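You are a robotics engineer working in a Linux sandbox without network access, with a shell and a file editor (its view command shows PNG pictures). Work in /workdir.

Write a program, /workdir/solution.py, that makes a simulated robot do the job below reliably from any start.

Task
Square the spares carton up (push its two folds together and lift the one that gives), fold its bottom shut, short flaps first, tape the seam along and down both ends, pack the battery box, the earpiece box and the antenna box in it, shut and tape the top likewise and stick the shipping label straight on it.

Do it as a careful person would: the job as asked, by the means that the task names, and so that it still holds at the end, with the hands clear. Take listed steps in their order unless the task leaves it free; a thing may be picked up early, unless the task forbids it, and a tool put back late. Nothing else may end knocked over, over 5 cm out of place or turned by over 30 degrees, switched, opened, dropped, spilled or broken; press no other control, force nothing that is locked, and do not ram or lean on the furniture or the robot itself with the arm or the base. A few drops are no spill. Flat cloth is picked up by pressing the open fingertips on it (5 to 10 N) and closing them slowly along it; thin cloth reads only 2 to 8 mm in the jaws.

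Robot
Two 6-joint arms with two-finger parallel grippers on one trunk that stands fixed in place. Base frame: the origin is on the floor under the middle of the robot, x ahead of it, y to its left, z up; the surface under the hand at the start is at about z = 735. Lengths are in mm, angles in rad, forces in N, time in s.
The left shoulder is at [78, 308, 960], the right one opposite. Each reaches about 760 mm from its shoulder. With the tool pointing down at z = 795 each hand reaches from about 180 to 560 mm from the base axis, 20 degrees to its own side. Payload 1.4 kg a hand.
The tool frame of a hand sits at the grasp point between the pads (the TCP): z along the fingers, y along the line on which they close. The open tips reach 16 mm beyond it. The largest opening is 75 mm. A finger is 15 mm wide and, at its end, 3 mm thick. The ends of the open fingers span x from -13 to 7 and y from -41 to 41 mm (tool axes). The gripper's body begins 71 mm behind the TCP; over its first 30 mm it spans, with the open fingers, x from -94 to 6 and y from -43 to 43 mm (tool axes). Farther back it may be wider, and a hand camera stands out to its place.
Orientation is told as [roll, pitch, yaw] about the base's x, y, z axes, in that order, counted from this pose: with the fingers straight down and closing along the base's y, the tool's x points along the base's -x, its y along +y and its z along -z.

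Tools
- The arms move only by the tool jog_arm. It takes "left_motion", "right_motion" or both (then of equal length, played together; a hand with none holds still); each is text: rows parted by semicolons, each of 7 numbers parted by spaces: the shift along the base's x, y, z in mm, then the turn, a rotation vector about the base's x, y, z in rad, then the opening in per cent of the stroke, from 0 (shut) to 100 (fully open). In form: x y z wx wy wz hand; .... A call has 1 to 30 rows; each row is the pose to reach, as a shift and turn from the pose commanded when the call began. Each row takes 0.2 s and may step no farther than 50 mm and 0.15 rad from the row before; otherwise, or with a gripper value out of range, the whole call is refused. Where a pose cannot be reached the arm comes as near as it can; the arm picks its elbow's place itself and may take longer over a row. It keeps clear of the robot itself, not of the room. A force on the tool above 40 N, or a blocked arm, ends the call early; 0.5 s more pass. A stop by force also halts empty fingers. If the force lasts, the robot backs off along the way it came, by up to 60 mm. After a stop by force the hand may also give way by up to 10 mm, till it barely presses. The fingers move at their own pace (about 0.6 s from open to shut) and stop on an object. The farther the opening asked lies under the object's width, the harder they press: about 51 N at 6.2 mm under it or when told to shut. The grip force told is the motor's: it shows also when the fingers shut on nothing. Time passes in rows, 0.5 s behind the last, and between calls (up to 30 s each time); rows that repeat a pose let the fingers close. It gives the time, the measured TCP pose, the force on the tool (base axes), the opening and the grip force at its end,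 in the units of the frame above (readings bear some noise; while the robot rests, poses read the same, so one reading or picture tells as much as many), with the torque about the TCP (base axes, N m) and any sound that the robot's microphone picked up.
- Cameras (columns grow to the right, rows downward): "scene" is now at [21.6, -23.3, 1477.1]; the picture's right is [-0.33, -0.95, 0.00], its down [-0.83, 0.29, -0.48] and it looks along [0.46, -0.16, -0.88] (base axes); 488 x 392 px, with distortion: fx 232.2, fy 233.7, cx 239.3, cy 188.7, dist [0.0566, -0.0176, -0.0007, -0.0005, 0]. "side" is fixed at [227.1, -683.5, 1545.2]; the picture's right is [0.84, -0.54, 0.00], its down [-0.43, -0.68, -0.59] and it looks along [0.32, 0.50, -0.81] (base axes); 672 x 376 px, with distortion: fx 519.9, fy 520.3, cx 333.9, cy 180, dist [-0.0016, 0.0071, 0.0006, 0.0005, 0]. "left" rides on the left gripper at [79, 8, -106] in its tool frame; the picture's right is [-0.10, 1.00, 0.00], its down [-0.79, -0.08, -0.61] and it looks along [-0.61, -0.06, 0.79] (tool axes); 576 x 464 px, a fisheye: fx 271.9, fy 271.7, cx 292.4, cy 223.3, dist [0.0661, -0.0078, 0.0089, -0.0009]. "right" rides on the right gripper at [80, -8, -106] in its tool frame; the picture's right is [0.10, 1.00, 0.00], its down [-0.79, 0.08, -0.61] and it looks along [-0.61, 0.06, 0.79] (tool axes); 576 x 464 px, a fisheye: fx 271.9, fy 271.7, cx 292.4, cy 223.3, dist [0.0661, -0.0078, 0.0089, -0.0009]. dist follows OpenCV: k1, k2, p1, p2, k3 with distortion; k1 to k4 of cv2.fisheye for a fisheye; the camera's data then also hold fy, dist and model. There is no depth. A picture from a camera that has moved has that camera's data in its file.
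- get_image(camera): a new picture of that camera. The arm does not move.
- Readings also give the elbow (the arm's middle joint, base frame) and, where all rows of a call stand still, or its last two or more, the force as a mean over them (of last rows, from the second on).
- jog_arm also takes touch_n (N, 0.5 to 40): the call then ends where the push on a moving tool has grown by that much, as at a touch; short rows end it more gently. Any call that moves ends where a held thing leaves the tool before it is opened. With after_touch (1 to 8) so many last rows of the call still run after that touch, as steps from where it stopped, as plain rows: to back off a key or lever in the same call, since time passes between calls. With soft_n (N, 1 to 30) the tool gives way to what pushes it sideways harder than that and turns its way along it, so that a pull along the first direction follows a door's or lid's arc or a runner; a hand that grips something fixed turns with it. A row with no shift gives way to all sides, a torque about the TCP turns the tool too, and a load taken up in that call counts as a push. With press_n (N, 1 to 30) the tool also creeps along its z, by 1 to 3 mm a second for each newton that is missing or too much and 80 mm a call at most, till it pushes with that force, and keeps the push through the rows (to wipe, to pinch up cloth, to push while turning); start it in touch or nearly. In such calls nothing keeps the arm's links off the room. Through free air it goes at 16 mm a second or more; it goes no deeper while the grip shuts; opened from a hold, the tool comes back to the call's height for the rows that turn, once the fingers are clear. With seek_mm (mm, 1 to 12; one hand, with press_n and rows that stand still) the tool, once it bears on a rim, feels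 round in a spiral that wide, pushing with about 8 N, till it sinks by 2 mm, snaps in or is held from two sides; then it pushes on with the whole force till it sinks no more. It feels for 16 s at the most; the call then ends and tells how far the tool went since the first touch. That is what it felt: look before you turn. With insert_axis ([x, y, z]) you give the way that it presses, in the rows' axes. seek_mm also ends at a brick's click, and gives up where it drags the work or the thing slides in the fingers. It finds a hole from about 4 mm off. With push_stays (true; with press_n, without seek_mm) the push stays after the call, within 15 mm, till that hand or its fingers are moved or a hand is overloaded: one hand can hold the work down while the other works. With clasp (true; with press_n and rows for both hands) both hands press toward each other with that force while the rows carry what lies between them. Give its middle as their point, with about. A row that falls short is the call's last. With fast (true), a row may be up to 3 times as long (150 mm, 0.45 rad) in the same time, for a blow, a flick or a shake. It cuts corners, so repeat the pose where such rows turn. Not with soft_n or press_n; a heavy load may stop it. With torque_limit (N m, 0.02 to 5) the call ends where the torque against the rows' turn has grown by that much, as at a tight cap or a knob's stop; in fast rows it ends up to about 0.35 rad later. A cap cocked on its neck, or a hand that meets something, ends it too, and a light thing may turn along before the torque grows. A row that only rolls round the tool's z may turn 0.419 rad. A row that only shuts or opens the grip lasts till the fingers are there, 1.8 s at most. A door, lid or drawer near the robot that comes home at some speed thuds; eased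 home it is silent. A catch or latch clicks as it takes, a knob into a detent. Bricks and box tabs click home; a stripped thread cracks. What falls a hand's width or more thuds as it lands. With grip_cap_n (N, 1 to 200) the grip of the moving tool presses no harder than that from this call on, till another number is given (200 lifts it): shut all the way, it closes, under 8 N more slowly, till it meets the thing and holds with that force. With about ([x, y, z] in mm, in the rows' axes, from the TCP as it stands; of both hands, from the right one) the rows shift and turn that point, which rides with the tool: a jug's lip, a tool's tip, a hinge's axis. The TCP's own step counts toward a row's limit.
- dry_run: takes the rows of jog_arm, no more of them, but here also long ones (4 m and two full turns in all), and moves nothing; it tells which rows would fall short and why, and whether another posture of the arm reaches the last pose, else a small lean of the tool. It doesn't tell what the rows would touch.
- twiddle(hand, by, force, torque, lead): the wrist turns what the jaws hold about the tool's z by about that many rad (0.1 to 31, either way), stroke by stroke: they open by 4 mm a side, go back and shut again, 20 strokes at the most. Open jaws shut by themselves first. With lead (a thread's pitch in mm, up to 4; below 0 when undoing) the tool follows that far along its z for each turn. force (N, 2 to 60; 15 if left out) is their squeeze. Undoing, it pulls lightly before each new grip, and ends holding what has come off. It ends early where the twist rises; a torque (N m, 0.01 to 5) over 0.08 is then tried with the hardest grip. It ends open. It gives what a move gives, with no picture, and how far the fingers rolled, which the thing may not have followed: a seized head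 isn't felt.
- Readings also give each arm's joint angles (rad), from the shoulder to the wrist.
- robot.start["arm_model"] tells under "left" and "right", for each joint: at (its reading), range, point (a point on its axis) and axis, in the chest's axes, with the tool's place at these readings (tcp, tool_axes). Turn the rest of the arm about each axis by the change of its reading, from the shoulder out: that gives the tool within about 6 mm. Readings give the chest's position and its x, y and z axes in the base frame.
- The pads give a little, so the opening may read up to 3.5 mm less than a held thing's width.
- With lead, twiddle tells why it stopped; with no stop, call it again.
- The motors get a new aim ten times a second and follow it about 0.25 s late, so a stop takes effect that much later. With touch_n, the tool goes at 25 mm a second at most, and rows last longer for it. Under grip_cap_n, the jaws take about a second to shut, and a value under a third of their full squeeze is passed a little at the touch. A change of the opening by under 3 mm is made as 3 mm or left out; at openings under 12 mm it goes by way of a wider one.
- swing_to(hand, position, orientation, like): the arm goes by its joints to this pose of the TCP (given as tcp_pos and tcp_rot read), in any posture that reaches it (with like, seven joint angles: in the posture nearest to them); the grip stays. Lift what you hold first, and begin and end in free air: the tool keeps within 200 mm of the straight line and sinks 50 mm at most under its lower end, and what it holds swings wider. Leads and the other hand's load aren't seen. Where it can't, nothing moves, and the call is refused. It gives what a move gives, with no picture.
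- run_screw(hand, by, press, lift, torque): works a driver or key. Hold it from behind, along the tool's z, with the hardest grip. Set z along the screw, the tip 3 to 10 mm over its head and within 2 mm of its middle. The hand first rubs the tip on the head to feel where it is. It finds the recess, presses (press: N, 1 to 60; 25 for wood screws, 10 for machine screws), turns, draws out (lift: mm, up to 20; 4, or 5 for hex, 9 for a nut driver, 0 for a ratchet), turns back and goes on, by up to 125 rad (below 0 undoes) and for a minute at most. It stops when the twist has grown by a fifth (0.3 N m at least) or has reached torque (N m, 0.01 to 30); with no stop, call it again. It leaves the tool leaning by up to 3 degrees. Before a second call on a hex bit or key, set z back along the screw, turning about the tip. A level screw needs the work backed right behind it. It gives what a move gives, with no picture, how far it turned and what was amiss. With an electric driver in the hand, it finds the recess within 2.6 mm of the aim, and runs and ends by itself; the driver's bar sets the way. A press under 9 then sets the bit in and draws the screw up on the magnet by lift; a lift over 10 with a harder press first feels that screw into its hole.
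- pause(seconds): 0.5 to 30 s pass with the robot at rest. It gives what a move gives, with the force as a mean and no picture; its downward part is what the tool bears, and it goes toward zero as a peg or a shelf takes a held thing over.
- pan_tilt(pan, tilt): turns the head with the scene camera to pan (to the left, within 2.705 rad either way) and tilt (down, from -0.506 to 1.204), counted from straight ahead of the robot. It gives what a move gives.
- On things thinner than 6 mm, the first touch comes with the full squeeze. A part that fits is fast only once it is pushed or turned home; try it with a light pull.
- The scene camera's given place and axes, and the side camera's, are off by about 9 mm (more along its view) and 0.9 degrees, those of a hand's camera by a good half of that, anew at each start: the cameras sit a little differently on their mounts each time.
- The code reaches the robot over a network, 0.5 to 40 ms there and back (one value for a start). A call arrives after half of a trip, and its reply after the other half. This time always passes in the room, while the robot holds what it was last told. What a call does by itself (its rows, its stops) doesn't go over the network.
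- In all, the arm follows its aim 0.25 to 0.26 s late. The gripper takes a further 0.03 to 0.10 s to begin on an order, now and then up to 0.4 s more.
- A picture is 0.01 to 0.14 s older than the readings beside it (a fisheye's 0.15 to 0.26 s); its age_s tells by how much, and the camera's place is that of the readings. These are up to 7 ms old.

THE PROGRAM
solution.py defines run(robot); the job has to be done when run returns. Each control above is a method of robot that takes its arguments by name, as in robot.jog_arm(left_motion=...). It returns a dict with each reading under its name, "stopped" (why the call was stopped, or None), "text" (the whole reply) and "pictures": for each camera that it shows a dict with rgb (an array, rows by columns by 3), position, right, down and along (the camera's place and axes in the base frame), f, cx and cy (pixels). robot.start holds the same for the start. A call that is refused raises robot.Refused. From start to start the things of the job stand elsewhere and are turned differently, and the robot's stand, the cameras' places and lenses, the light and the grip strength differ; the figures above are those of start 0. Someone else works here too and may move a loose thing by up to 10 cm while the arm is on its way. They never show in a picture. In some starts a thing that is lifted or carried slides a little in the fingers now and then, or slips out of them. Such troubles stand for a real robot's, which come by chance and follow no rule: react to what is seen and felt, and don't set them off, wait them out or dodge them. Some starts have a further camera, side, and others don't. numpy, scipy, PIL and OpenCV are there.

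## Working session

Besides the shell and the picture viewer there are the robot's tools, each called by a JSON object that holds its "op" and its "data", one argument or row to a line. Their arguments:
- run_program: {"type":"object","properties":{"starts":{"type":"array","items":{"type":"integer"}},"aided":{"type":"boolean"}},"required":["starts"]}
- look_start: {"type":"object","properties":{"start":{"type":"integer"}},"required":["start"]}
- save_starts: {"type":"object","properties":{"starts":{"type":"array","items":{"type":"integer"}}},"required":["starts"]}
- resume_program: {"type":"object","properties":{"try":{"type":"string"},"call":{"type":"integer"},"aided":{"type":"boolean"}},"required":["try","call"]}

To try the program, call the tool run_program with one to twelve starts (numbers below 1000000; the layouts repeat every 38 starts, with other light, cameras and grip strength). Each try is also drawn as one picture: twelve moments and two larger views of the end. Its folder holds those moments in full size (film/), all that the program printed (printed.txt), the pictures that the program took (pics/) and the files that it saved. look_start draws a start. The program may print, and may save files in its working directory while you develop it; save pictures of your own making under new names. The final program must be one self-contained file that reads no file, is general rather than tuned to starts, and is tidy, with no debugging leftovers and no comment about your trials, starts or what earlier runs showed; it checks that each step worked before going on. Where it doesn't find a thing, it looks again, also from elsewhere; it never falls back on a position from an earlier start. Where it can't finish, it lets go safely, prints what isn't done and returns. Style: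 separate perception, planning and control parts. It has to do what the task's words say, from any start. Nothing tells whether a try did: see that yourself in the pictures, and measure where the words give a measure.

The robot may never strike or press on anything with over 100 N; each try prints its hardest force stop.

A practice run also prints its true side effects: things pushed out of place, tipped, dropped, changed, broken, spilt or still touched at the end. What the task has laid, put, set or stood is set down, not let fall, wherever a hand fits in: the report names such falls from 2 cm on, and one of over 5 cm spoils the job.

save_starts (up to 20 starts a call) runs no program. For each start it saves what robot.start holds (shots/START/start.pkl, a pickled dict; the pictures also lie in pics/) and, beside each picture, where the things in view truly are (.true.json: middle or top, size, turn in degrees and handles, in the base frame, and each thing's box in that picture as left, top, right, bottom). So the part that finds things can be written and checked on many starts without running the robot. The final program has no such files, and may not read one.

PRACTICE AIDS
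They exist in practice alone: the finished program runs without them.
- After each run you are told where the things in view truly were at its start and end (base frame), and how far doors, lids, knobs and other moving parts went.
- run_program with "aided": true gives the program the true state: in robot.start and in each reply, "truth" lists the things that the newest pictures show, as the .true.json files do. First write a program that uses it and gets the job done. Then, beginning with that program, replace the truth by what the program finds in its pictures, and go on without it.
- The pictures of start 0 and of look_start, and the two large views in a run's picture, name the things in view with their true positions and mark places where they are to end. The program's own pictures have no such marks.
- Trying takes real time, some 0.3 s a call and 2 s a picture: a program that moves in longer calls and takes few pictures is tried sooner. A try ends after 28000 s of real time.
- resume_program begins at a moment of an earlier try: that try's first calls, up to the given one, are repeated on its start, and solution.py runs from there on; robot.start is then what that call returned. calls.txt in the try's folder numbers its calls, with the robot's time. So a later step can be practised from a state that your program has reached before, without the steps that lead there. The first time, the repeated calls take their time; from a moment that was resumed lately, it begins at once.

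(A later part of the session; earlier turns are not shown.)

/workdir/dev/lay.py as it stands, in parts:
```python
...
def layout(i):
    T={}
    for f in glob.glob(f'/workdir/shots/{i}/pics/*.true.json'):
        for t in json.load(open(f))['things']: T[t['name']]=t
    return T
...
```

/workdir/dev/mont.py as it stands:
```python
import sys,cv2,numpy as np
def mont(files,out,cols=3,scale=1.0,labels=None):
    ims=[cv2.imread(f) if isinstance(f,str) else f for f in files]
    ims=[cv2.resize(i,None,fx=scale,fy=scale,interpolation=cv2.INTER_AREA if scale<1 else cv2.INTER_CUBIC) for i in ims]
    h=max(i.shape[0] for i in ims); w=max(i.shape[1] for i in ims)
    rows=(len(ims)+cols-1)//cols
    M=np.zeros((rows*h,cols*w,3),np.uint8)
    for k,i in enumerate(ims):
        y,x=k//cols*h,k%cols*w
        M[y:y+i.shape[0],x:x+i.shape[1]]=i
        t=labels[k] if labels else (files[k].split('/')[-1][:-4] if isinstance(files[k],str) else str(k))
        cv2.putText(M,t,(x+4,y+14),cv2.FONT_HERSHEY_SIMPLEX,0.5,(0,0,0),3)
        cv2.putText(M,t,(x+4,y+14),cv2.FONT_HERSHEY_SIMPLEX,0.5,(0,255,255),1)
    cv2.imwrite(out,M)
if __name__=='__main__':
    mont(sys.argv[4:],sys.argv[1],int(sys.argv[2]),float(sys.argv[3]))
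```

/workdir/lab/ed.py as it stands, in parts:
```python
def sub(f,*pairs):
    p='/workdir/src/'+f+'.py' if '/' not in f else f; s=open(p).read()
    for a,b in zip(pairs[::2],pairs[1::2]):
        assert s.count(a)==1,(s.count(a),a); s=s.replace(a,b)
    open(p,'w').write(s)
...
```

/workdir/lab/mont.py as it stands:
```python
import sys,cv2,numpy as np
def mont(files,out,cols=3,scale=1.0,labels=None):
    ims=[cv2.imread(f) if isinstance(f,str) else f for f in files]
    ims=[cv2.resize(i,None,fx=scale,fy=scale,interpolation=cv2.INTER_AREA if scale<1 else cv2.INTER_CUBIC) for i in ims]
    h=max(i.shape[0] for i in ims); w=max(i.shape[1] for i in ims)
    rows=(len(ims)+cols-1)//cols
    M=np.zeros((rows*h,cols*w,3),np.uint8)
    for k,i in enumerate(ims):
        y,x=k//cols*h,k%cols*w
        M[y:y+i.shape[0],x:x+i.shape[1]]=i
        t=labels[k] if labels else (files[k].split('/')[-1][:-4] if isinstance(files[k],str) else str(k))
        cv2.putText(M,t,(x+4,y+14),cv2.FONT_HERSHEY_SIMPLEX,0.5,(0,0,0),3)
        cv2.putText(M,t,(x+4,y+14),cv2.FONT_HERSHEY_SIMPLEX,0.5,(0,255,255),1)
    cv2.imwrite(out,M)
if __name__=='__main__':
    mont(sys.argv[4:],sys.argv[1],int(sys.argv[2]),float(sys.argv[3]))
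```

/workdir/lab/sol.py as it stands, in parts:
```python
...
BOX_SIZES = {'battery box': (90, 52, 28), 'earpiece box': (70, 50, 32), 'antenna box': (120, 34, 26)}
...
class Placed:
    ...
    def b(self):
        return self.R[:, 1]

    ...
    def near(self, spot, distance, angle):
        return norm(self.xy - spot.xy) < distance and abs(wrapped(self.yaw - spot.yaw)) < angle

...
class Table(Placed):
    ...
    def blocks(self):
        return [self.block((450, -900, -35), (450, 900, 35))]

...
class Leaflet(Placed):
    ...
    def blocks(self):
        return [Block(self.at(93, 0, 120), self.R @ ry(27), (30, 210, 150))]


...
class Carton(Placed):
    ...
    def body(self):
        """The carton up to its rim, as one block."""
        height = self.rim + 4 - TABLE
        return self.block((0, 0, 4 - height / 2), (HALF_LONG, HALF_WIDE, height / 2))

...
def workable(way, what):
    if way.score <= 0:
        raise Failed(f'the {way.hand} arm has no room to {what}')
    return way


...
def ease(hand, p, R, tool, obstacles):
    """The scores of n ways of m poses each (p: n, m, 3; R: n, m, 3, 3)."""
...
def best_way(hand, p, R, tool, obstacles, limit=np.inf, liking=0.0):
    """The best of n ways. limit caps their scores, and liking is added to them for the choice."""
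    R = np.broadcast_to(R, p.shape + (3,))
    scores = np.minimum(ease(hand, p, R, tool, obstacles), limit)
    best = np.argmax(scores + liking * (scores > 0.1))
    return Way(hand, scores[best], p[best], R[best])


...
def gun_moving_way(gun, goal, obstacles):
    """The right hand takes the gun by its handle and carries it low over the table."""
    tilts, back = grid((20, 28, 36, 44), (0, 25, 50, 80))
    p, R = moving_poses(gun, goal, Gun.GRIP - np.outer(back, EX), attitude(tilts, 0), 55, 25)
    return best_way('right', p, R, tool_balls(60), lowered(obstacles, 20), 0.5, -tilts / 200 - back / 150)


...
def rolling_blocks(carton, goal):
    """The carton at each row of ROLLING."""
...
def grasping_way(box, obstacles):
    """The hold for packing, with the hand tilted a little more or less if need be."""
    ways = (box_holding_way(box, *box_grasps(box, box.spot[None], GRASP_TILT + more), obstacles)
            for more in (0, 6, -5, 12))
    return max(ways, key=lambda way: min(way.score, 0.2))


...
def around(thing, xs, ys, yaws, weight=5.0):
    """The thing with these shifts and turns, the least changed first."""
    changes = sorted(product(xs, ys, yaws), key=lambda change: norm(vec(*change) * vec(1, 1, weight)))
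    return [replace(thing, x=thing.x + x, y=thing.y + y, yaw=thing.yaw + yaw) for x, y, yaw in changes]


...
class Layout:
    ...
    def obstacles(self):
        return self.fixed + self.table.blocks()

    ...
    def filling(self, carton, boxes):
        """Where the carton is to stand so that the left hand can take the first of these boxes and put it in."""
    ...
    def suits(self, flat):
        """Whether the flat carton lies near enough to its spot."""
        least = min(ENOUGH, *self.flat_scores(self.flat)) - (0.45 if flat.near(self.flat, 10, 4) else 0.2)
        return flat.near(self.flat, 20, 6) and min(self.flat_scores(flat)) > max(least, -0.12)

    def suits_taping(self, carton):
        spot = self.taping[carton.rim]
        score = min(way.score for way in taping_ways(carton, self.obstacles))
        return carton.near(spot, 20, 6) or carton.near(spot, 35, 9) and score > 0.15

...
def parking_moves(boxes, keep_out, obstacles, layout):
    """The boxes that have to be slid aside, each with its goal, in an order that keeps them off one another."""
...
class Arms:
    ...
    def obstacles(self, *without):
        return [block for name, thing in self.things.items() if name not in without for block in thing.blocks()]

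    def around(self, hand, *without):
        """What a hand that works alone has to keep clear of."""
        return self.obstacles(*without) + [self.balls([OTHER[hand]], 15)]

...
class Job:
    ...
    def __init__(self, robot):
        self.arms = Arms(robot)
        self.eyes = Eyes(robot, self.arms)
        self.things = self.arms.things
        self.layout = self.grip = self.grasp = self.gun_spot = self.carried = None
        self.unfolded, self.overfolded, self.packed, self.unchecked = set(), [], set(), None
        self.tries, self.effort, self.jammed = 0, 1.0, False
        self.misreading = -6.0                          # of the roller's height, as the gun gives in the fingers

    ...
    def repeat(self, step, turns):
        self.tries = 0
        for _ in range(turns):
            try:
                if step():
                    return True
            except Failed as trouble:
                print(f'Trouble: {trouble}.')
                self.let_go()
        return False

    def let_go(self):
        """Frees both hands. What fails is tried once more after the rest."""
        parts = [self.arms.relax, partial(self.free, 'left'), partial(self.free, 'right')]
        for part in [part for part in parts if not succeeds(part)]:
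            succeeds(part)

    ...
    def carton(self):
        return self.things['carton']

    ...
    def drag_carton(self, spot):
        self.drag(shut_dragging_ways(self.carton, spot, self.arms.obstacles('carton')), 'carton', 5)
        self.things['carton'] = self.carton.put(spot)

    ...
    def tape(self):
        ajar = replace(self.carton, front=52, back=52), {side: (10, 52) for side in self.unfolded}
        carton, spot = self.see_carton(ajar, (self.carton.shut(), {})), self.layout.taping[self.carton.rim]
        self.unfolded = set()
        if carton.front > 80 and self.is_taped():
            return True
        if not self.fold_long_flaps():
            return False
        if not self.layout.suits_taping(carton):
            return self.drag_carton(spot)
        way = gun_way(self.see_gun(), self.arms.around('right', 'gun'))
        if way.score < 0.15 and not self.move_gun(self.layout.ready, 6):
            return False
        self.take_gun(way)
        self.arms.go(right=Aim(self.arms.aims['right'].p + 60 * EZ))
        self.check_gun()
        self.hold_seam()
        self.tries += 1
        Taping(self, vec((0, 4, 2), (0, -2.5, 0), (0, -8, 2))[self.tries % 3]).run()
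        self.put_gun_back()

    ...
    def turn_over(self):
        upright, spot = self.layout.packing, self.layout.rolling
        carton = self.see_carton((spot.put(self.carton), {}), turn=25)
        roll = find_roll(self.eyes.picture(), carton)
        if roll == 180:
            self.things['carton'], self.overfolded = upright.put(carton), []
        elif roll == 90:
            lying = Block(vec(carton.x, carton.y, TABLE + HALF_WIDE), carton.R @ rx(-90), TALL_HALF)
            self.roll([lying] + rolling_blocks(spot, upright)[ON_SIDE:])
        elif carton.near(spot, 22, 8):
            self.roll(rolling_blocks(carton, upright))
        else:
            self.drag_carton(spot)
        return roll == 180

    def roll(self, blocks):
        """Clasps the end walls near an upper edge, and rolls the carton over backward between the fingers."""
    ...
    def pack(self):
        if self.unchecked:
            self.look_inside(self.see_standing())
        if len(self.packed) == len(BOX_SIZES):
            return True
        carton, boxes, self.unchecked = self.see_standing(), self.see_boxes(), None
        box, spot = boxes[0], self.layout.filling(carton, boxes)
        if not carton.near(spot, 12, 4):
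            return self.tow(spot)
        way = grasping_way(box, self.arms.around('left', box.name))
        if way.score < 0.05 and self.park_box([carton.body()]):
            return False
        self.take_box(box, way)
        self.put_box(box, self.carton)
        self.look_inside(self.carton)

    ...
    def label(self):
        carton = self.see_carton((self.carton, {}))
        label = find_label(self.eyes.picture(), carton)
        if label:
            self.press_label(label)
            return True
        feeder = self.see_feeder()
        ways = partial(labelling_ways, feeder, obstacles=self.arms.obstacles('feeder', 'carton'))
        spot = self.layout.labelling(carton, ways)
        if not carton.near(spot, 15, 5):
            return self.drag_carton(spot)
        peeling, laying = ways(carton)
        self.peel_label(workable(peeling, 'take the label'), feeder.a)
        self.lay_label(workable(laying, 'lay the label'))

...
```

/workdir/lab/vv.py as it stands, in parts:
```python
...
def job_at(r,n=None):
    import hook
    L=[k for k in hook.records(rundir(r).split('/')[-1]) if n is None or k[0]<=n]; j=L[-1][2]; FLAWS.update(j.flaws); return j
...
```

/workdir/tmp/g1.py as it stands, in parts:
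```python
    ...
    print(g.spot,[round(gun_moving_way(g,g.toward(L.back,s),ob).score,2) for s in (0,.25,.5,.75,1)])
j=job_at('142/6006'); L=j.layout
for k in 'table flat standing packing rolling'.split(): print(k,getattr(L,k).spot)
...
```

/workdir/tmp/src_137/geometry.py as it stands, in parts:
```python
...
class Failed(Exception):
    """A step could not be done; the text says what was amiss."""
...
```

```bash
cd /workdir && sed -n 268,419p src/planning.py; sed -n 449,530p src/planning.py
```

```text
def raising_rows(angle, effort, misses):
    """The rows of RAISING from this angle on. After a miss the fingers try another slant."""
    columns = np.transpose(RAISING)
    rows = [[np.interp(angle, columns[0], column) for column in columns]] + [row for row in RAISING if row[0] > angle]
    return rows * vec(1, effort, 1, 1) - vec(0, 0, 0, 0.05 * (misses % 3))


def fold_span(angle):
    """From the fold that stays on the table to the one that rises, in the tube's axes."""
    return vec(2 * Tube.HALF_FLOOR + Tube.WALL * cos(angle), 0, Tube.WALL * sin(angle))


def backing_aim(tube, out, up, lean=0.7, push=None):
    """The left fingertips at the fold that stays on the table; they slant so as to meet the lower layer."""
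    return tip_aim(tube.at(-Tube.HALF_FLOOR - out, 0, up), rz(10) @ frame(lean * tube.a - EZ, -tube.b), 0, push)


def raising_aim(tube, angle, out, lag, lean=0.0, push=None):
    """The right fingertips at the fold that rises; they stand so as to meet the upper layer."""
    tip = tube.world(fold_span(angle) + vec(out - Tube.HALF_FLOOR, 0, 2 - lag))
    fingers = (0.16 - 1.5 * lean) * tube.a + (0.05 + angle / 360) * tube.b - EZ
    return tip_aim(tip, frame(fingers, -tube.b), 0, push)


def overfolding_aim(tube, angle, force=0.0, down=0.0):
    """The right fingertips on the outside of the raised wall."""
    along, outward = cos(angle) * tube.a + sin(angle) * EZ, sin(angle) * tube.a - cos(angle) * EZ
    tip = tube.at(Tube.HALF_FLOOR) + 150 * along + 4 * outward
    return tip_aim(tip, frame(0.3 * tube.b - 0.35 * tube.a - EZ, -tube.b), 0, -force * outward - down * EZ)


def way_through(hand, aims, tool, obstacles):
    return best_way(hand, np.array([[a.p for a in aims]]), np.array([[a.R for a in aims]]), tool, obstacles)


def squaring_ways(tube, obstacles):
    left = [backing_aim(tube, 25, 60), backing_aim(tube, 25, 2), backing_aim(tube, 3, 3, 1.5)]
    right = [raising_aim(tube, 0, 25, -60), raising_aim(tube, 0, 25, 0), raising_aim(tube, 45, 8, 14, 0.1),
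             raising_aim(tube, 90, 10, 20, 0.3), overfolding_aim(tube, 133)]
    return [way_through(hand, aims, SHUT_HAND, lowered(obstacles, 20)) for hand, aims in zip(HANDS, (left, right))]


def squaring_line(tube, obstacles):
    """The tube, shifted so that its middle line lies where the hands have room to push, and the score of that."""
    def rated(across):
        line = tube.shifted(across * tube.b)
        return line, min(ENOUGH, (33 - abs(across)) / 20, *(way.score for way in squaring_ways(line, obstacles)))

    return max(map(rated, (0, -10, 10, -20, -30)), key=lambda pair: pair[1])


def tube_nudging_way(tube, obstacles):
    """The fingertips push the near end of the right side, which turns the carton's bottom toward the left hand."""
    return pressing_way('right', tube.world(grid((150, 118, 85), [-100], [40]).T),
                        obstacles + tube.shifted(-62 * tube.a).blocks())


def tipping_frames(tube, goal):
    """For each row of TIPPING, the tube's lower far edge, about which it tips, and its axes."""
    start, end = tube.at(0, 133), vec(goal.x, goal.y, TABLE) - 89 * goal.b
    return [(start + (end - start) * share + up * EZ, tube.toward(goal, share).R @ rx(-tilt))
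            for tilt, _, share, up, _ in TIPPING]


def tipping_way(tube, goal, obstacles):
    """The left hand pinches the upper bottom flap: before it, on it, through TIPPING, and clear above it."""
    along, turn, roll = grid(range(-90, 41, 20), range(-80, 61, 10), (0, 180))
    held = rz(turn) @ frame(EY, -EX) @ rz(roll)
    hinge = np.c_[along, np.full_like(along, -181), np.full_like(along, 176)]
    frames = tipping_frames(tube, goal)
    p = [edge + (hinge + rx(row[1]) @ vec(0, -66, 0)) @ axes.T for (edge, axes), row in zip(frames, TIPPING)]
    R = [axes @ rx(row[1]) @ held for (_, axes), row in zip(frames, TIPPING)]
    on = frames[0][0] + (hinge - 66 * EY) @ tube.R.T
    clear = np.minimum(42 / cos(turn), (along + 140) / np.maximum(-sin(turn), 0.1))[:, None] + 10
    p = np.stack([on - clear * (tube.R @ held)[..., 2] + 8 * EZ, on, *p, p[-1] - clear * R[-1][..., 2] + 10 * EZ], 1)
    R = np.stack([R[0], R[0], *R, R[-1]], 1)
    limit = room_ease(p[:, 1:2], R[:, 1:2], HAND_BALLS, replace(tube, angle=90).blocks()) + 0.3
    return best_way('left', p, R, tool_balls(10), obstacles, np.minimum(limit, 0.7), -np.abs(along + 20) / 300)


# ----------------------------------------------------------------------------------------------------------------------
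# Folding flaps

SHORT_FOLD = vec(0, 0, 12, 25, 38, 52, 67, 76, 84, 95, 110, 128, 143, 156)
ON_TIPS = 7                                             # from this station on, the fingertips bear on the flap
LONG_FOLD = vec(0, 0, 10, 20, 32, 45, 57, 70, 82, 92)
SPLAY = -16


def folding_way(hand, carton, side, angles, turned, choices, obstacles, liking=0.0):
    """Shut fingers lie across a flap's edge from inside and bear it down; then they turn and go on with their tips.

    choices: rows of the place along the crease, the first and last tilt, and the first and last heading from outward.
    """
    middle, axes, _ = carton.crease(side)
    outward, crease = axes[:, 0], axes[:, 1]
    place, tilt0, tilt1, off0, off1 = choices[:, :, None]
    R = attitude(tilt0 + (tilt1 - tilt0) * turned, heading(outward) + off0 + (off1 - off0) * turned)
    along, outside = (ry(-angles) @ EZ) @ axes.T, (ry(-angles) @ EX) @ axes.T
    slant = R[..., 2] @ crease
    over = np.clip((R[..., 2] * outside).sum(-1) / np.sqrt(1 - slant ** 2), 0, 1)[..., None]
    place = place + 23 * slant[:, :1] / np.sqrt(1 - slant[:, :1] ** 2)
    edge = middle + 2 * EZ + place[..., None] * crease + FLAP * along
    spare = 11 * ramp(angles, 95, 143)[:, None]          # the carton may slide away under a deep fold
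    tips = edge - (23 * np.sqrt(1 - over ** 2) + spare) * along + (23 * over + 6) * outside
    tips[:, 0] += 25 * EZ
    return tip_way(hand, tips, R, SHUT_HAND, obstacles, liking=liking)


def short_folding_way(carton, side, obstacles):
    place, tilt0, tilt1, off, kept = grid((-20, 0, 20), (66, 70), (20, 30), range(-20, 21, 10), (0, 0.5, 1))
    deep = replace(carton, **{other: 130 for other in SHORT_FLAPS if getattr(carton, other) > 45})
    return folding_way('right', carton, side, SHORT_FOLD, np.interp(SHORT_FOLD, (67, 76, 110), (0, 0.66, 1)),
                       np.array([place, tilt0, tilt1, off, off * kept]), obstacles + deep.blocks(without=[side]),
                       tilt0 / 10 + tilt1 / 100 - np.abs(off) / 150)


def long_folding_way(carton, side, obstacles):
    """Seen along the crease, steeper fingers would slide down the flap, and flatter ones would not draw it inward."""
    choices = grid((-85, -65, -45, -25), (66, 70, 74, 78), (30, 40, 50), (30, 40, 50, 60), (0, 0.5, 1))
    slants = heading((cos(choices[1]), sin(choices[1]) * sin(choices[3])))
    place, tilt0, tilt1, off, kept, slant = np.vstack([choices, slants])[:, slants > 58]
    sign = -SIDES[side][1]
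    parts = [carton.body().sunk(14)] + ([carton.flap('front')] if side == 'back' else [])
    choices = np.array([sign * place, tilt0, tilt1, sign * (90 - off), sign * (90 - off * kept)])
    return folding_way('left', carton, side, LONG_FOLD, ramp(LONG_FOLD, 56, 92), choices, obstacles + parts,
                       -np.abs(slant - 66) / 25)


def splaying_way(carton, side, obstacles):
    """The left hand pinches a long flap that leans inward, bends it outward and brings it back upright."""
    (along, tilt), outward, lean = grid(range(-100, -39, 15), (45, 55, 65)), SIDES[side], getattr(carton, side)
    turns = rx(outward[1] * vec(lean, lean, -8, SPLAY, -8, -1))
    points = along[:, None, None] * EX + (HALF_WIDE - 2) * outward + turns @ vec(0, 0, 66)
    points[:, 0] += 45 * EZ
    return best_way('left', carton.world(points), carton.R @ turns @ attitude(tilt, 0)[:, None], tool_balls(60),
                    obstacles, liking=-np.abs(along + 70) / 60 - np.abs(tilt - 55) / 30)


def flap_holding_way(carton, folding, obstacles):
    """The right fingertips come down on the right short flap, clear of the left hand's way with the back flap."""
    flaps = [carton.flap('front')] + [replace(carton, back=angle).flap('back') for angle in (0, 45, 70)]
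    return pressing_way('right', carton.at(75, -30, -8)[None], obstacles + flaps + [folding.balls(SHUT_HAND, 10)], 60)


# ----------------------------------------------------------------------------------------------------------------------
# Taping

ROLLER_RADIUS = 13.0
TAPING = (  # the roller's place along the seam and above the rim, and the gun's lean
    (175, -48, 12), (137, -48, 14), (137, 0, 18), (116, 22, 20), (50, 17, 35), (-30, 17, 38),
def roller_aim(carton, grasp, along, up, lean, across=0.0, push=None):
    """The gun stands on its roller, square to the seam, and leans by its handle toward the left end."""
    axes = carton.R @ np.column_stack([(sin(lean), 0, -cos(lean)), (cos(lean), 0, sin(lean)), -EY])
    return Aim(carton.at(along, across, up) + axes @ (Gun.GRIP - Gun.ROLLER), axes @ grasp, 0, push)


def taping_way(carton, obstacles, stations=TAPING):
    aims = [roller_aim(carton, TAPING_GRASP, *station) for station in stations]
    return way_through('right', aims, tool_balls(30, gun_balls(TAPING_GRASP)), obstacles)


def holding_way(carton, tips, R, grip, stations, obstacles, liking):
    """The left hand comes down on the carton's top, out of the way of the right arm at these stations."""
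    tips = carton.world(tips)[:, None] + vec(70, 35, 0)[:, None] * EZ
    p, R = tips - TIP * R[:, None, :, 2], np.repeat(R[:, None], 3, 1)
    middles, radii = arm_balls('left', solve('left', p[:, -1], R[:, -1])[0], tool_balls(grip))
    radii = radii + np.r_[[25] * 9, [18] * 3, [8] * (len(radii) - 12)]
    other = taping_way(carton, [], stations).balls(tool_balls(30, gun_balls(TAPING_GRASP)))
    limit = np.minimum((other.gap(middles) - radii).min(-1) / 30, room_ease(p, R, HAND_BALLS, [carton.body()])) + 0.5
    return best_way('left', p, R, tool_balls(grip), obstacles, limit, liking)


def seam_holding_way(carton, obstacles):
    """Open fingers hold one long flap each, while the tape is started."""
    along, tilt = grid((-78, -70), (55, 60, 65))
    return holding_way(carton, np.c_[along, 0 * along, 0 * along + 10], carton.R @ attitude(tilt, 0), 100, TAPING[:5],
                       obstacles, -np.abs(tilt - 60) / 20)


def side_holding_way(carton, obstacles):
    """Shut fingers bear on the back of the top, so that the carton stands the roller's push on its left end."""
    along, tilt, toward = grid((-45, -30, -10, 10, 40), (60, 70, 78), range(-120, -30, 10))
    return holding_way(carton, np.c_[along, 0 * along + 66, 0 * along + 10], attitude(tilt, toward), 0, TAPING[6:],
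                       obstacles, -np.abs(along + 30) / 200)


def taping_ways(carton, obstacles):
    return (way(carton, obstacles) for way in (taping_way, seam_holding_way, side_holding_way))


# ----------------------------------------------------------------------------------------------------------------------
# Turning the carton over

TALL_HALF = vec(HALF_LONG, HALF_WIDE, 92.5)             # with one end's flaps folded and the other's straight
CLASP = vec(0, -66, 72.5)                               # from its middle to the line that the fingertips clasp
ROLLING = (  # the roll, the share of the way, the shift along b, the height over the table, the downward push
    (0, 0, 0, 0, 0), (12, 0, 0, 0, 0), (25, 0, 0, 0, 0), (40, 0.2, 0, 3, 0), (56, 0.6, 0, 14, 0), (56, 1, -40, 10, 0),
    (56, 1, -40, 0, 0.7), (57, 1, 10, 0, 1), (60, 1, 55, 0, 1), (68, 1, 85, 0, 0.5), (76, 1, 105, 0, 0),
    (85, 1, 85, 0, 0), (90, 1, 0, 0, 0), (90, 1, 0, 0, 4), (100, 1, 27, 0, 4), (110, 1, 54, 0, 4), (120, 1, 80, 0, 3),
    (135, 1, 112, 0, 1), (150, 1, 132, 0, 0), (165, 1, 142, 0, 0), (180, 1, 144, 0, 0.5))
ON_SIDE = 12                                            # at this row the carton lies on its side
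HAND_CORNERS = np.r_[grid((-94, -44, 6), (-43, 43), (-71, -101), [0]).T,
                     vec((99, 0, -106, 0), (79, -25, -100, 0), (79, 25, -100, 0))]


def rolling_blocks(carton, goal):
    """The carton at each row of ROLLING."""
    start, end = carton.at(0, CLASP[1]) * vec(1, 1, 0), goal.at(0, -85) * vec(1, 1, 0)
    blocks = []
    for roll, share, shift, up, _ in ROLLING:
        axes = carton.toward(goal, share).R @ rx(-roll)
        height = TABLE + up + np.abs(axes[2]) @ TALL_HALF
        clasped = start + (end - start) * share + shift * goal.b
        blocks.append(Block((clasped - axes @ CLASP) * vec(1, 1, 0) + height * EZ, axes, TALL_HALF))
    return blocks


def clasping_way(hand, blocks, obstacles):
    """Shut fingers press on an end wall with their flank, which grips, while the carton rolls between them."""
    inward = TOWARD_MIDDLE[hand] * EX
    pitch, reach, roll = grid(range(-90, 91, 6), (0.48, 0.53, 0.58, 0.63), np.r_[-20:21:10, 160:201:10])
    held = rx(pitch) @ attitude(np.degrees(np.arcsin(reach)), heading(inward), roll + 90)
    held = held[(np.abs(inward @ held)[:, 1] > 0.77) | (held[:, 2, 2] < -0.75)]
    R = np.stack([frame(EZ, block.R[:, 0]) @ held for block in blocks])
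    p = np.array([block.middle + block.R @ (CLASP - 126 * inward) for block in blocks])[:, None] - 13 * R[..., 2]
    limit = [2 * room_ease(p[i, :, None], R[i, :, None], HAND_CORNERS, [block]) for i, block in enumerate(blocks)]
    return gliding_way(hand, p, R, lowered(obstacles, 12), np.array(limit))


# ----------------------------------------------------------------------------------------------------------------------
# Packing
```

```bash
cd /workdir && export OMP_NUM_THREADS=1 PYTHONPATH=$PYTHONPATH:lab:tmp && grep -A3 "== 7" runs/142_start6006/log.txt | grep -E "SEE carton|==" | head -6 | cut -c1-120; cat > tmp/g3.py <<'E'
from vv import *
np.set_printoptions(precision=2)
j=job_at('142/6006',322); L=j.layout
boxes=[j.things[n] for n in BOX_SIZES]
c0=j.carton; print(c0)
others=L.obstacles+[b.blocks()[0] for b in boxes[1:]]
print('without',grasping_way(boxes[0],others).score)
for dx,dy,dyaw in [(0,0,0),(4,3,-2),(3,1,-3),(5,4,-3),(8,8,-2)]:
    c=replace(c0,x=410+dx,y=-100+dy,yaw=-60+dyaw,left=1,front=1,back=1)
    j.things['carton']=c
    s=L.filling(c,boxes)
    print(c.spot,'way',round(grasping_way(boxes[0],j.arms.around('left',boxes[0].name)).score,2),s.spot,round(grasping_way(boxes[0],others+s.blocks()).score,2), parking_moves(boxes,[c.body()],j.arms.obstacles('table',*BOX_SIZES),L))
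E
python3 tmp/g3.py
```

```text
== 7 pack the boxes @322 t589 cpu46 real579
   SEE carton 417 -97 -62.6 U sk0.3 LRFB 0 -0 1 0 | true 414 -95 -63.0 U sk-1.3 LRFB 1 -0 1 ?
== 7 pack the boxes @332 t602 cpu48 real593
   SEE carton 399 -100 -59.2 U sk0.4 LRFB 1 -0 1 1 | true 396 -100 -60.0 U sk-1.3 LRFB 1 -0 1 ?
== 7 pack the boxes @354 t649 cpu53 real641
   SEE carton 394 -96 -59.6 U sk0.4 LRFB 1 -0 2 1 | true 391 -95 -60.0 U sk-1.3 LRFB 1 -0 1 ?
Carton(x=417.7470740457702, y=-97.09724560545907, yaw=-62.32332583515531, rim=836.0, skew=0.0, left=0.0, right=0.0, front=0.0, back=0.0)
without 0.6
[ 410. -100.  -60.] way 0.24 [ 410. -100.  -60.] 0.24 []
[414. -97. -62.] way 0.02 [ 410. -100.  -60.] 0.22 []
[413. -99. -63.] way 0.03 [ 410. -100.  -60.] 0.22 []
[415. -96. -63.] way -0.09 [ 410. -100.  -60.] 0.22 []
[418. -92. -62.] way -0.18 [ 410. -100.  -60.] 0.22 []
```

```bash
cd /workdir && sed -n 281,492p src/job.py; grep -n "Failed" src/geometry.py src/control.py src/perception.py
```

```text
    # Squaring the carton up -------------------------------------------------------------------------------------------

    def square_up(self):
        tube = self.see_lying()
        if tube.angle > 87:
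            return True
        if tube.angle < 10:
            if self.park_box(self.layout.keep_out(tube)):
                return False
            if not self.layout.suits(tube):
                stop = self.layout.next_stop(tube)
                self.drag(flat_dragging_ways(tube, stop, self.arms.obstacles('carton')), 'carton', 5)
                self.things['carton'] = tube.put(stop)
                return False
        line, score = squaring_line(tube, self.arms.obstacles('carton'))
        if score < -0.15:
            raise Failed('the hands have no room to square the carton up')
        try:
            self.raise_wall(line)
        except Stopped:
            self.effort *= 0.85
            raise
        self.overfold(line)

    def raise_wall(self, tube):
        """Pushes the two folds together and lifts the one that gives."""
        arms, rows = self.arms, raising_rows(np.clip(tube.angle - 4, 2, 80), self.effort, self.tries)
        rows[:, 2] = rows[:, 2] - self.meet_folds(tube, *rows[0])
        for i, row in enumerate(rows):
            self.push_folds(tube, *row)
            if norm(arms.point('right') - arms.point('left')) > norm(fold_span(row[0])) + 35:
                for row in rows[i::-1]:
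                    self.push_folds(tube, *row)
                self.effort, self.tries = min(1.1 * self.effort, 1.3), self.tries + 1
                raise Failed('the fold does not give')

    def meet_folds(self, tube, angle, force, lag, lean):
        """The fingertips slide in on the table: one that still sank as it touched would rock the flat carton.

        Tells how much higher than expected the right ones met the table.
        """
        def move(left_out, up, left_down, right_out, right_down, push=0.0):
            right_push = -push * tube.a - flat * right_down * EZ
            arms.go(step=8, rise=2, left=backing_aim(tube, left_out, up, push=push * tube.a - left_down * EZ),
                    right=raising_aim(tube, angle, right_out, lag + 3 - level, lean, right_push))
            self.check_folds(tube, angle)
            return [np.clip(arms.point(hand)[2] - TABLE, -7, 5) for hand in HANDS]

        arms, flat, level = self.arms, angle < 10, 0.0
        arms.travel('left', backing_aim(tube, 25, 60))
        arms.travel('right', raising_aim(tube, angle, 25, lag - 60, lean))
        self.eyes.confirm('carton')
        self.things['carton'] = replace(self.carton, angle=92)
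        skimming = move(22, 0, 5, 22, 6)[0] + 1
        move(22, skimming, 0, 18, 6)
        move(4, skimming, 0, 16, 6)
        level = flat * move(4, 0, 5, 14, 6)[1]
        for push, left_down, right_down in ((4, 5, 3), (0.35 * force, 6, 2), (0.65 * force, 7, 1)):
            move(2, 0, left_down, 2, right_down, push)
        return level

    def push_folds(self, tube, angle, force, lag, lean):
        self.arms.go(step=4 if angle < 12 else 10, rise=2.5, left=Aim(push=force * tube.a - (3 + force / 6) * EZ),
                     right=raising_aim(tube, angle, 2 + 0.4 * lag, lag, lean, -force * tube.a))
        self.check_folds(tube, angle)

    def check_folds(self, tube, angle):
        if (self.arms.point('right') - self.arms.point('left')) @ tube.a < fold_span(angle)[0] - 45:
            raise Failed('a fingertip slipped off its fold')

    def overfold(self, tube):
        """Holds the wall far beyond square for a while, so that it springs back to square."""
        arms = self.arms
        arms.go(turn=0.07, left=backing_aim(tube, 3, 3, 1.5, 2 * tube.a - 3 * EZ))
        arms.go(step=10, right=[overfolding_aim(tube, *row) for row in ((100, 2), (110, 2), (118, 2), (119, 1, 5))])
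        arms.pause(20)
        p = arms.aims['left'].p
        arms.go(step=15, left=[Aim(push=ZERO), Aim(p - 40 * tube.a + 30 * EZ), Aim(p - 120 * tube.a + 200 * EZ)])
        arms.go(step=10, right=overfolding_aim(tube, 137, 1, 4.5))
        arms.pause(25)
        arms.go(step=10, right=[overfolding_aim(tube, angle) for angle in range(130, 60, -10)])
        arms.go(right=Aim(arms.aims['right'].p + 30 * tube.a + 50 * EZ))

    def stand_up(self):
        """Pinches the upper bottom flap, and stands the carton on its top flaps."""
        arms, spot = self.arms, self.layout.standing
        if isinstance(self.carton, Carton):
            fallen = self.layout.flat.toward(spot, 0.5), {'angle': (80, 90, 100)}
            return isinstance(self.see_carton((self.carton, {}), fallen, turn=30), Carton)
        if not self.square_up():
            return False
        tube, obstacles = self.carton, self.arms.around('left', 'carton')
        spot = choose(around(spot, (-20, 0, 20), range(-60, 31, 30), (-15, 0, 10)), lambda carton: (
            room([carton], arms.obstacles('carton', 'table')) / 20, tipping_way(tube, carton, obstacles).score + 0.3))
        way = tipping_way(tube, spot, obstacles)
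        if way.score <= 0:
            return self.drag({'right': tube_nudging_way(tube, self.arms.around('right', 'carton'))}, 'carton', 0)
        arms.travel('left', way.aim(0, 70))
        arms.go(step=15, cap=200, left=[way.aim(1)] + [Aim(grip=25)] * 3)
        self.things['carton'] = spot
        arms.go(left=[Aim(*between((way.p[1], way.R[1]), (way.p[2], way.R[2]), share), grip)
                      for share, grip in ((0.25, 18), (0.5, 12), (0.75, 6), (1, 0), (1, 0), (1, 0))])
        self.check_pinch()
        arms.go(step=12, turn=0.05, left=[way.aim(i, push=row[4] * EZ) for i, row in enumerate(TIPPING[1:], 3)])
        arms.go(step=15, left=[Aim(grip=grip, push=ZERO) for grip in (8, 16, 24, 32, 40)] + [way.aim(-1)])

    # Folding flaps ----------------------------------------------------------------------------------------------------

    def fold_shut(self):
        carton = self.see_standing()
        taping_spot = self.layout.taping[carton.rim]
        standing = [side for side in SHORT_FLAPS if not self.lies_flat(side)]
        if standing and carton.back < 30:
            way = short_folding_way(carton, standing[0], self.arms.around('right', 'carton'))
            spot = carton if way.score > 0.2 else self.layout.folding(carton, self.arms.obstacles('carton', 'table'))
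            leaning = max(LONG_FLAPS, key=partial(getattr, carton))
            if getattr(carton, standing[0]) < 45 and (self.jammed or getattr(carton, leaning) > 3.5):
                self.splay(leaning)
            elif way.score > 0 and carton.near(spot, 15, 4):
                self.fold_short_flap(standing[0], way)
            else:
                self.tow(spot)
        elif carton.back < 30 and not carton.near(taping_spot, 20, 5):
            self.tow(taping_spot)
        else:
            return self.fold_long_flaps()

    def lies_flat(self, side):
        """A short flap that springs back too far would jam the long ones, so it is overfolded again if in doubt."""
        times = self.overfolded.count(side)
        return times > 0 and getattr(self.carton, side) > np.interp(times, (1, 2, 3), (87.5, 79, 66))

    def splay(self, side):
        """A long flap that leans inward blocks the short ones."""
        self.jammed = False
        way = workable(splaying_way(self.carton, side, self.arms.around('left', 'carton')), 'bend a long flap out')
        self.pinch(way)
        self.things['carton'] = replace(self.carton, **{side: 0})
        self.arms.go(step=6, turn=0.05, left=[way.aim(i, push=-3 * EZ) for i in (1, 2, 3)])
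        self.arms.pause(3)
        self.arms.go(step=6, turn=0.05, left=[way.aim(i) for i in (4, 5)])
        self.unpinch()

    def fold_short_flap(self, side, way):
        arms, angle = self.arms, getattr(self.carton, side)
        first = min(1 + np.abs(SHORT_FOLD[1:] - angle).argmin(), ON_TIPS)
        arms.loads['right'] = FINGERTIPS
        arms.travel('right', Aim(way.p[first] + 28 * EZ, way.R[first], 0))
        self.unfolded.add(side)
        if first < ON_TIPS:
            arms.go(step=8, right=[way.aim(i, push=-7 * EZ) for i in range(first, ON_TIPS)])
            tip = way.tip(ON_TIPS) * vec(1, 1, 0) + arms.point('right') * EZ
            self.jammed = tip[2] > way.tip(ON_TIPS - 1)[2] + 15
            if self.jammed:
                raise Failed(f'the {side} flap does not give')
            arms.go(rise=3, right=[tip_aim(tip, way.R[i], push=-2.5 * EZ) for i in (ON_TIPS - 1, ON_TIPS)])
        self.overfold_flap(side, way)
        arms.go(right=[way.aim(i, push=ZERO) for i in range(len(SHORT_FOLD) - 2, ON_TIPS - 4, -1)])
        self.things['carton'] = replace(self.carton, **{side: 88})

    def overfold_flap(self, side, way):
        """Holds a short flap far beyond flat for a while, so that it springs back to flat."""
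        arms, down = self.arms, np.interp(SHORT_FOLD, (100, 145), (3, 6.5))
        for i in (ON_TIPS + 1, ON_TIPS + 2):
            for force in range(3, 17, 3):
                arms.go(step=8, right=way.aim(i, push=-force * EZ))
                if arms.point('right')[2] < way.tip(i)[2] + 5:
                    break
            else:
                raise Failed(f'the {side} flap is stuck')
        arms.go(step=8, turn=0.06, right=[way.aim(i, push=-down[i] * EZ) for i in range(ON_TIPS + 3, len(down))])
        arms.pause(10)
        self.overfolded.append(side)

    def fold_long_flaps(self):
        standing = [side for side in LONG_FLAPS if getattr(self.carton, side) < 33]
        if standing:
            self.fold_long_flap(standing[0])
        return not standing

    def fold_long_flap(self, side):
        arms, outward = self.arms, self.carton.crease(side)[1][:, 0]
        way = workable(long_folding_way(self.carton, side, self.arms.around('left', 'carton')), 'fold a long flap')
        down = np.interp(LONG_FOLD, (0, 25, 45, 60, 90), (10, 11, 9, 14, 14))
        inward = np.interp(LONG_FOLD, (0, 10, 20, 45), (0, 3, 3, 0))
        if self.tries and side == 'back':
            self.hold_short_flap(way)
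        first = 1 + np.abs(LONG_FOLD[1:] - getattr(self.carton, side)).argmin()
        arms.travel('left', Aim(way.p[first] + 25 * EZ, way.R[first], 0))
        self.unfolded.add(side)
        aims = [way.aim(i, 0, -down[i] * EZ - inward[i] * outward) for i in range(len(down))]
        for last in sorted({first, 4, 5, 6, 9}):
            arms.go(step=10, turn=0.07, left=aims[first:last + 1])
            first = last + 1
            if arms.point('left')[2] > way.tip(last)[2] + (18 if last < 9 else 25):
                self.overfolded, self.tries = [] if self.tries else self.overfolded, self.tries + 1
                raise Failed(f'the {side} flap does not give')
        if arms.point('left')[2] < self.carton.rim - 15:
            raise Failed(f'the fingertips slipped off the {side} flap')
        arms.pause(6)
        arms.go(left=[Aim(push=ZERO), Aim(way.p[-1] + 45 * EZ + 5 * outward),
                      Aim(way.p[-1] + 95 * EZ + 15 * outward, way.R[-3])])
        self.things['carton'], self.unfolded = replace(self.carton, **{side: 52}), set()
        self.free('right')

    def hold_short_flap(self, folding):
        """The right hand keeps a short flap that has sprung back from jamming the long one."""
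        way = flap_holding_way(self.carton, folding, self.arms.around('right', 'carton'))
        if way.score > 0:
            self.arms.travel('right', way.aim(0, 0))
            self.arms.go(step=10, right=way.aim(1))

src/geometry.py:36:class Failed(Exception):
src/geometry.py:40:class Stopped(Failed):
src/control.py:82:            raise Failed(f'the {hand} hand cannot reach {aim.p.round()}')
src/control.py:93:            raise Failed(f'{control} was refused: {refusal}') from refusal
src/control.py:171:            raise Failed(f'the {hand} arm has no free way to {goal.p.round()}')
```

```bash
cd /workdir && sed -n 1,219p src/control.py
```

```text
from planning import *

# ======================================================================================================================
# Control
# ======================================================================================================================

STIFFNESS = 1000 * vec(80, 80, 80, 10, 10, 10)          # of the joints, in N mm for one rad
MOST_BEND = 0.4                                         # a joint that lags by more counts as blocked
RESTS = {'left': (vec(330, 380, 1000), vec(200, 560, 1000)), 'right': (vec(300, -540, 1000), vec(130, -640, 1000))}


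class Load:
    """In tool axes: the point that a hand pushes with, and the balance point, weight and balls of what it holds."""

    def __init__(self, point=ZERO, balance=ZERO, weight=0.0, balls=None):
        self.point, self.balance, self.weight, self.balls = point, balance, weight, balls

    def wrench(self, R, push):
        lift = self.weight * EZ
        return np.r_[push + lift, np.cross(R @ self.point, push) + np.cross(R @ self.balance, lift)]


class Arms:
    """Moves the arms. Their joints are springs, so a hand exerts a force by being sent beyond where it is to be."""

    def __init__(self, robot):
        self.robot, self.state = robot, robot.start
        self.things, self.sounds, self.unsure = {}, '', set(HANDS)
        self.sent, self.aims, self.loads = {}, {}, dict.fromkeys(HANDS, Load())
        for hand in HANDS:
            self.accept(hand, min(100.0, self.width(hand) / STROKE))

    def accept(self, hand, grip):
        """Takes the place where a hand is for the place where it was sent."""
        self.sent[hand], self.aims[hand] = self.reading(hand), Aim(*self.pose(hand), grip, ZERO)

    def reading(self, hand):
        turn = Rotation.from_euler('xyz', self.state[hand + '_tcp_rot']).as_matrix()
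        return vec(*self.state[hand + '_tcp_pos']), turn @ DOWN

    def pose(self, hand):
        return tool_pose(hand, self.joints(hand))

    def point(self, hand, in_tool=TIP * EZ):
        p, R = self.pose(hand)
        return p + R @ in_tool

    def joints(self, hand):
        return true_joints(hand, *self.reading(hand))

    def width(self, hand):
        return self.state[hand + '_width']

    def force(self, hand):
        """What the hand exerts, by how far its joints are bent."""
        joints, R, load = self.joints(hand), self.pose(hand)[1], self.loads[hand]
        levers = jacobian(hand, joints).T
        torques = STIFFNESS * (true_joints(hand, *self.sent[hand]) - joints) - levers @ load.wrench(R, ZERO)
        levers = levers[:, :3] + np.cross(levers[:, 3:], R @ load.point)
        trust = vec(1, 1, 1, 6, 6, 6)
        return np.linalg.lstsq(levers * trust[:, None], torques * trust, rcond=None)[0]

    def tool(self, hand, grip=None):
        return tool_balls(self.width(hand) / STROKE if grip is None else grip, self.loads[hand].balls)

    def balls(self, hands, extra):
        covers = [arm_balls(hand, self.joints(hand), self.tool(hand)) for hand in hands]
        middles, radii = (np.concatenate(part) for part in zip(*covers))
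        return Balls(middles, radii + extra * np.where(radii > 30, 1.5, 1))

    def obstacles(self, *without):
        return [block for name, thing in self.things.items() if name not in without for block in thing.blocks()]

    def around(self, hand, *without):
        """What a hand that works alone has to keep clear of."""
        return self.obstacles(*without) + [self.balls([OTHER[hand]], 15)]

    def command(self, hand, aim):
        """The pose to send for an aim."""
        joints, margin = solve(hand, aim.p, aim.R)
        if margin < -0.12:
            raise Failed(f'the {hand} hand cannot reach {aim.p.round()}')
        bends = jacobian(hand, joints).T @ self.loads[hand].wrench(aim.R, aim.push) / STIFFNESS
        joints = joints + bends / max(1, np.abs(bends).max() / MOST_BEND)
        motors = np.clip(joints - FLAWS[hand].angles, LOWEST + vec(0, 0, 0.25, 0, 0, 0) + 0.01, HIGHEST - 0.01)
        p, R = tool_pose(hand, motors)
        return p - FLAWS[hand].shift, R

    def call(self, control, **arguments):
        try:
            self.state = getattr(self.robot, control)(**arguments)
        except self.robot.Refused as refusal:
            raise Failed(f'{control} was refused: {refusal}') from refusal
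        self.sounds += f" {self.state.get('heard', '')}"

    def pause(self, seconds):
        self.call('pause', seconds=seconds)

    def play(self, aims, **options):
        """Plays lists of aims of equal length, one list for a hand."""
        rows = [{hand: (self.command(hand, aim), aim) for hand, aim in zip(aims, now)} for now in zip(*aims.values())]
        while rows:
            rows = list(self.bridged(rows))
            rows = rows[self.send(rows[:30], options):]

    def bridged(self, rows):
        """The rows, with more between them where a step would be too long."""
        last = self.sent
        for row in rows:
            parts = 1 + int(max(max(norm(p - last[hand][0]) / 48, norm(rotvec(R @ last[hand][1].T)) / 0.145)
                                for hand, ((p, R), _) in row.items()))
            for part in range(1, parts + 1):
                yield {hand: (between(last[hand], pose, part / parts), aim) for hand, (pose, aim) in row.items()}
            last = {hand: pose for hand, (pose, _) in row.items()}

    def send(self, rows, options):
        """Plays rows and tells how many are done with. A hold that is lost on the way is for the caller to check.

        After a stop, a hand counts as sent to where it was; so does an idle hand that sags then.
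        """
        def text(hand, pose, aim):
            p, R = self.sent[hand]
            return ' '.join(f'{number:.4f}' for number in (*pose[0] - p, *rotvec(pose[1] @ R.T), aim.grip))

        motions = {hand + '_motion': '; '.join(text(hand, *row[hand]) for row in rows) for hand in rows[0]}
        idle = {hand: self.reading(hand) for hand in HANDS if hand not in rows[0]}
        self.call('jog_arm', **motions, **options)
        short = next((f'{key}: {value}' for key, value in self.state.items() if 'out of reach' in key), None)
        trouble = self.state['stopped'] or short
        if not trouble:
            for hand, (pose, aim) in rows[-1].items():
                self.sent[hand], self.aims[hand] = pose, aim
            return len(rows)
        number = re.search(r'row (\d+)', trouble)
        done = int(number[1]) if number else 1
        for hand, (_, aim) in rows[done - 1].items():
            self.accept(hand, aim.grip)
        self.sent.update({hand: was for hand, was in idle.items() if norm(self.reading(hand)[0] - was[0]) > 4})
        self.unsure.update(HANDS)
        if 'left the tool' in trouble:
            return max(done - 1, 1)
        lack = re.search(r'short by ([\d.]+) mm and ([\d.]+) rad', trouble)
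        if lack and float(lack[1]) < 8 and float(lack[2]) < 0.12:
            return done
        raise Stopped(f'a move ended early: {trouble}')

    def go(self, step=25.0, turn=0.1, rise=4.0, cap=None, **hands):
        """Straight moves through aims, for one hand or both in step. step, turn, rise: mm, rad and N for a row."""
        ways = {hand: [way] if isinstance(way, Aim) else list(way) for hand, way in hands.items()}
        rows = {hand: [self.aims[hand]] for hand in ways}
        for i in range(max(map(len, ways.values()))):
            legs = {hand: (rows[hand][-1], way[:i + 1][-1].after(rows[hand][-1])) for hand, way in ways.items()}
            count = 1 + int(0.999 * max(max(norm(b.p - a.p) / step, norm(rotvec(b.R @ a.R.T)) / turn,
                                            norm(b.push - a.push) / rise) for a, b in legs.values()))
            for hand, (a, b) in legs.items():
                rows[hand] += [Aim(*between((a.p, a.R), (b.p, b.R), share), b.grip, a.push + (b.push - a.push) * share)
                               for share in np.arange(1, count + 1) / count]
        self.play({hand: aims[1:] for hand, aims in rows.items()}, **({'grip_cap_n': cap} if cap else {}))

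    def jaws(self, hand, *grips, cap=None):
        self.go(cap=cap, **{hand: [Aim(grip=grip) for grip in grips]})

    def travel(self, hand, goal, step=45.0, turn=0.14):
        """Takes a hand through free air to an aim, round what stands in the way."""
        last = self.aims[hand]
        goal = replace(goal.after(last), push=ZERO)
        self.command(hand, goal)
        way = route(hand, solve(hand, last.p, last.R)[0], solve(hand, goal.p, goal.R)[0],
                    self.tool(hand, max(last.grip, goal.grip)), self.around(hand))
        if way is None:
            raise Failed(f'the {hand} arm has no free way to {goal.p.round()}')
        fine = np.vstack([np.linspace(a, b, 60) for a, b in zip(way, way[1:])])
        p, R = tool_pose(hand, fine)
        lengths = np.maximum(norm(np.diff(p, axis=0)) / step, norm(np.diff(R.reshape(-1, 9), axis=0)) / 1.414 / turn)
        passed = np.r_[0, np.cumsum(lengths)]
        marks = np.linspace(0, passed[-1], int(passed[-1]) + 2)[1:]
        joints = np.column_stack([np.interp(marks, passed, angles) for angles in fine.T])
        self.play({hand: [Aim(*tool_pose(hand, row), goal.grip, ZERO) for row in joints]})

    def rest(self, hands=HANDS, wide=False):
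        """Takes the hands out of the head camera's view, the one with more room first."""
        def room_of(hand):
            return clearance(hand, self.joints(hand), self.tool(hand), self.obstacles())

        for hand in sorted(hands, key=room_of, reverse=True):
            goal = Aim(RESTS[hand][wide], attitude(20, 0))
            if norm(self.aims[hand].p - goal.p) > 1:
                self.travel(hand, goal)
            if hand in self.unsure:
                p, R = self.command(hand, self.aims[hand])
                self.call('swing_to', hand=hand, position=p.tolist(), like=list(self.state[hand + '_joint angles']),
                          orientation=Rotation.from_matrix(R @ DOWN).as_euler('xyz').tolist())
                self.sent[hand] = p, R
                self.unsure.remove(hand)

    def at_rest(self, hand):
        return min(norm(self.aims[hand].p - rest) for rest in RESTS[hand]) < 10

    def relax(self):
        """Ends the push of both hands, where they have got to."""
        busy = {hand: Aim(*self.pose(hand), push=ZERO) for hand in HANDS if not self.at_rest(hand)}
        if busy:
            self.go(**busy)

    def release(self, hand):
        """Opens a hand where it is, unless it is shut on nothing."""
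        if self.width(hand) > 1:
            aim = replace(self.aims[hand], grip=np.clip(self.width(hand) / STROKE + 15, 60, 100))
            self.send([{hand: (self.sent[hand], aim)}] * 3, {'grip_cap_n': 200})

    def draw_back(self, hand):
        """Draws a hand back and up as far as it can reach."""
        self.loads[hand] = Load()
        for choices in (((45, 10), (30, 0)), ((15, 60), (15, 30))):
            aim = self.aims[hand]
            goals = [aim.p - back * aim.R[:, 2] + up * EZ for back, up in choices]
            goals = [p for p in goals if ease(hand, p[None, None], aim.R[None, None], self.tool(hand), [])[0] > 0]
            if goals:
                self.go(step=15, **{hand: Aim(goals[0])})
```

```bash
cd /workdir && export OMP_NUM_THREADS=1 PYTHONPATH=$PYTHONPATH:lab:tmp && sed -n 30,44p src/geometry.py && cat > tmp/e1.py <<'E'
from ed import *
sub('planning','''    """The best of n ways. limit caps their scores, and liking is added to them for the choice."""
    R = np.broadcast_to(R, p.shape + (3,))
    scores = np.minimum(ease(hand, p, R, tool, obstacles), limit)
    best = np.argmax(scores + liking * (scores > 0.1))
''','''    """The best of n ways. limit caps their scores, and liking is added for the choice among the possible ones."""
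    R = np.broadcast_to(R, p.shape + (3,))
    scores = np.minimum(ease(hand, p, R, tool, obstacles), limit)
    best = np.lexsort((-scores - liking * (scores > 0.1), scores <= 0))[0]
''')
sub('planning','''0.5, -tilts / 200 - back / 150)''','''0.5, 1 - tilts / 200 - back / 150)''')
sub('planning','''        raise Failed(f'the {way.hand} arm has no room to {what}')''','''        raise Cramped(f'the {way.hand} arm has no room to {what}')''')
sub('control','''raise Failed(f'the {hand} hand cannot reach''','''raise Cramped(f'the {hand} hand cannot reach''')
sub('control','''raise Failed(f'the {hand} arm has no free way''','''raise Cramped(f'the {hand} arm has no free way''')
sub('job','''raise Failed('the hands have no room to square''','''raise Cramped('the hands have no room to square''')
sub('geometry','''class Stopped(Failed):''','''class Cramped(Failed):
    """An arm has no room for its work where the things stand."""


class Stopped(Failed):''')
sub('job','''        self.tries, self.effort, self.jammed = 0, 1.0, False
''','''        self.tries, self.effort, self.jammed, self.cramped = 0, 1.0, False, False
''')
sub('job','''        self.tries = 0
        for _ in range(turns):
            try:
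                if step():
                    return True
            except Failed as trouble:
                print(f'Trouble: {trouble}.')
                self.let_go()
''','''        """After a lack of room, the next turn brings the carton to its spot afresh."""
        self.tries, self.cramped = 0, False
        for _ in range(turns):
            try:
                if step():
                    return True
                self.cramped = False
            except Failed as trouble:
                print(f'Trouble: {trouble}.')
                self.cramped = isinstance(trouble, Cramped) and not self.cramped
                self.let_go()
''')
sub('job','''            if not self.layout.suits(tube):''','''            if self.cramped or not self.layout.suits(tube):''')
sub('job','''        elif carton.back < 30 and not carton.near(taping_spot, 20, 5):''','''        elif carton.back < 30 and (self.cramped or not carton.near(taping_spot, 20, 5)):''')
sub('job','''        if not self.layout.suits_taping(carton):''','''        if self.cramped or not self.layout.suits_taping(carton):''')
sub('job','''        elif carton.near(spot, 22, 8):
            self.roll(rolling_blocks(carton, upright))
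        else:
            self.drag_carton(spot)
''','''        elif self.cramped or not carton.near(spot, 22, 8):
            self.drag_carton(spot)
        else:
            self.roll(rolling_blocks(carton, upright))
''')
sub('job','''        if not carton.near(spot, 12, 4):''','''        if self.cramped or not carton.near(spot, 12, 4):''')
sub('job','''        if not carton.near(spot, 15, 5):''','''        if self.cramped or not carton.near(spot, 15, 5):''')
E
python3 tmp/e1.py && python3 lab/build.py; nproc; free -g | head -2
```

```text
UPPER_ARM, FOREARM, FOREARM_BEND = 264.0, np.hypot(245, 60), np.arctan2(60, 245)
TIP = 16.0                                              # from the TCP to the fingertips
HAND_CAMERA = np.array([79.0, 0.0, -106.0])             # in tool axes
STROKE = 0.75                                           # mm of opening for one per cent


class Failed(Exception):
    """A step could not be done; the text says what was amiss."""


class Stopped(Failed):
    """The robot ended a move early."""


@dataclass(frozen=True)
3110 lines; 0 long
unused globals: []
1
               total        used        free      shared  buff/cache   available
Mem:               3           0           3           0           0           3
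```

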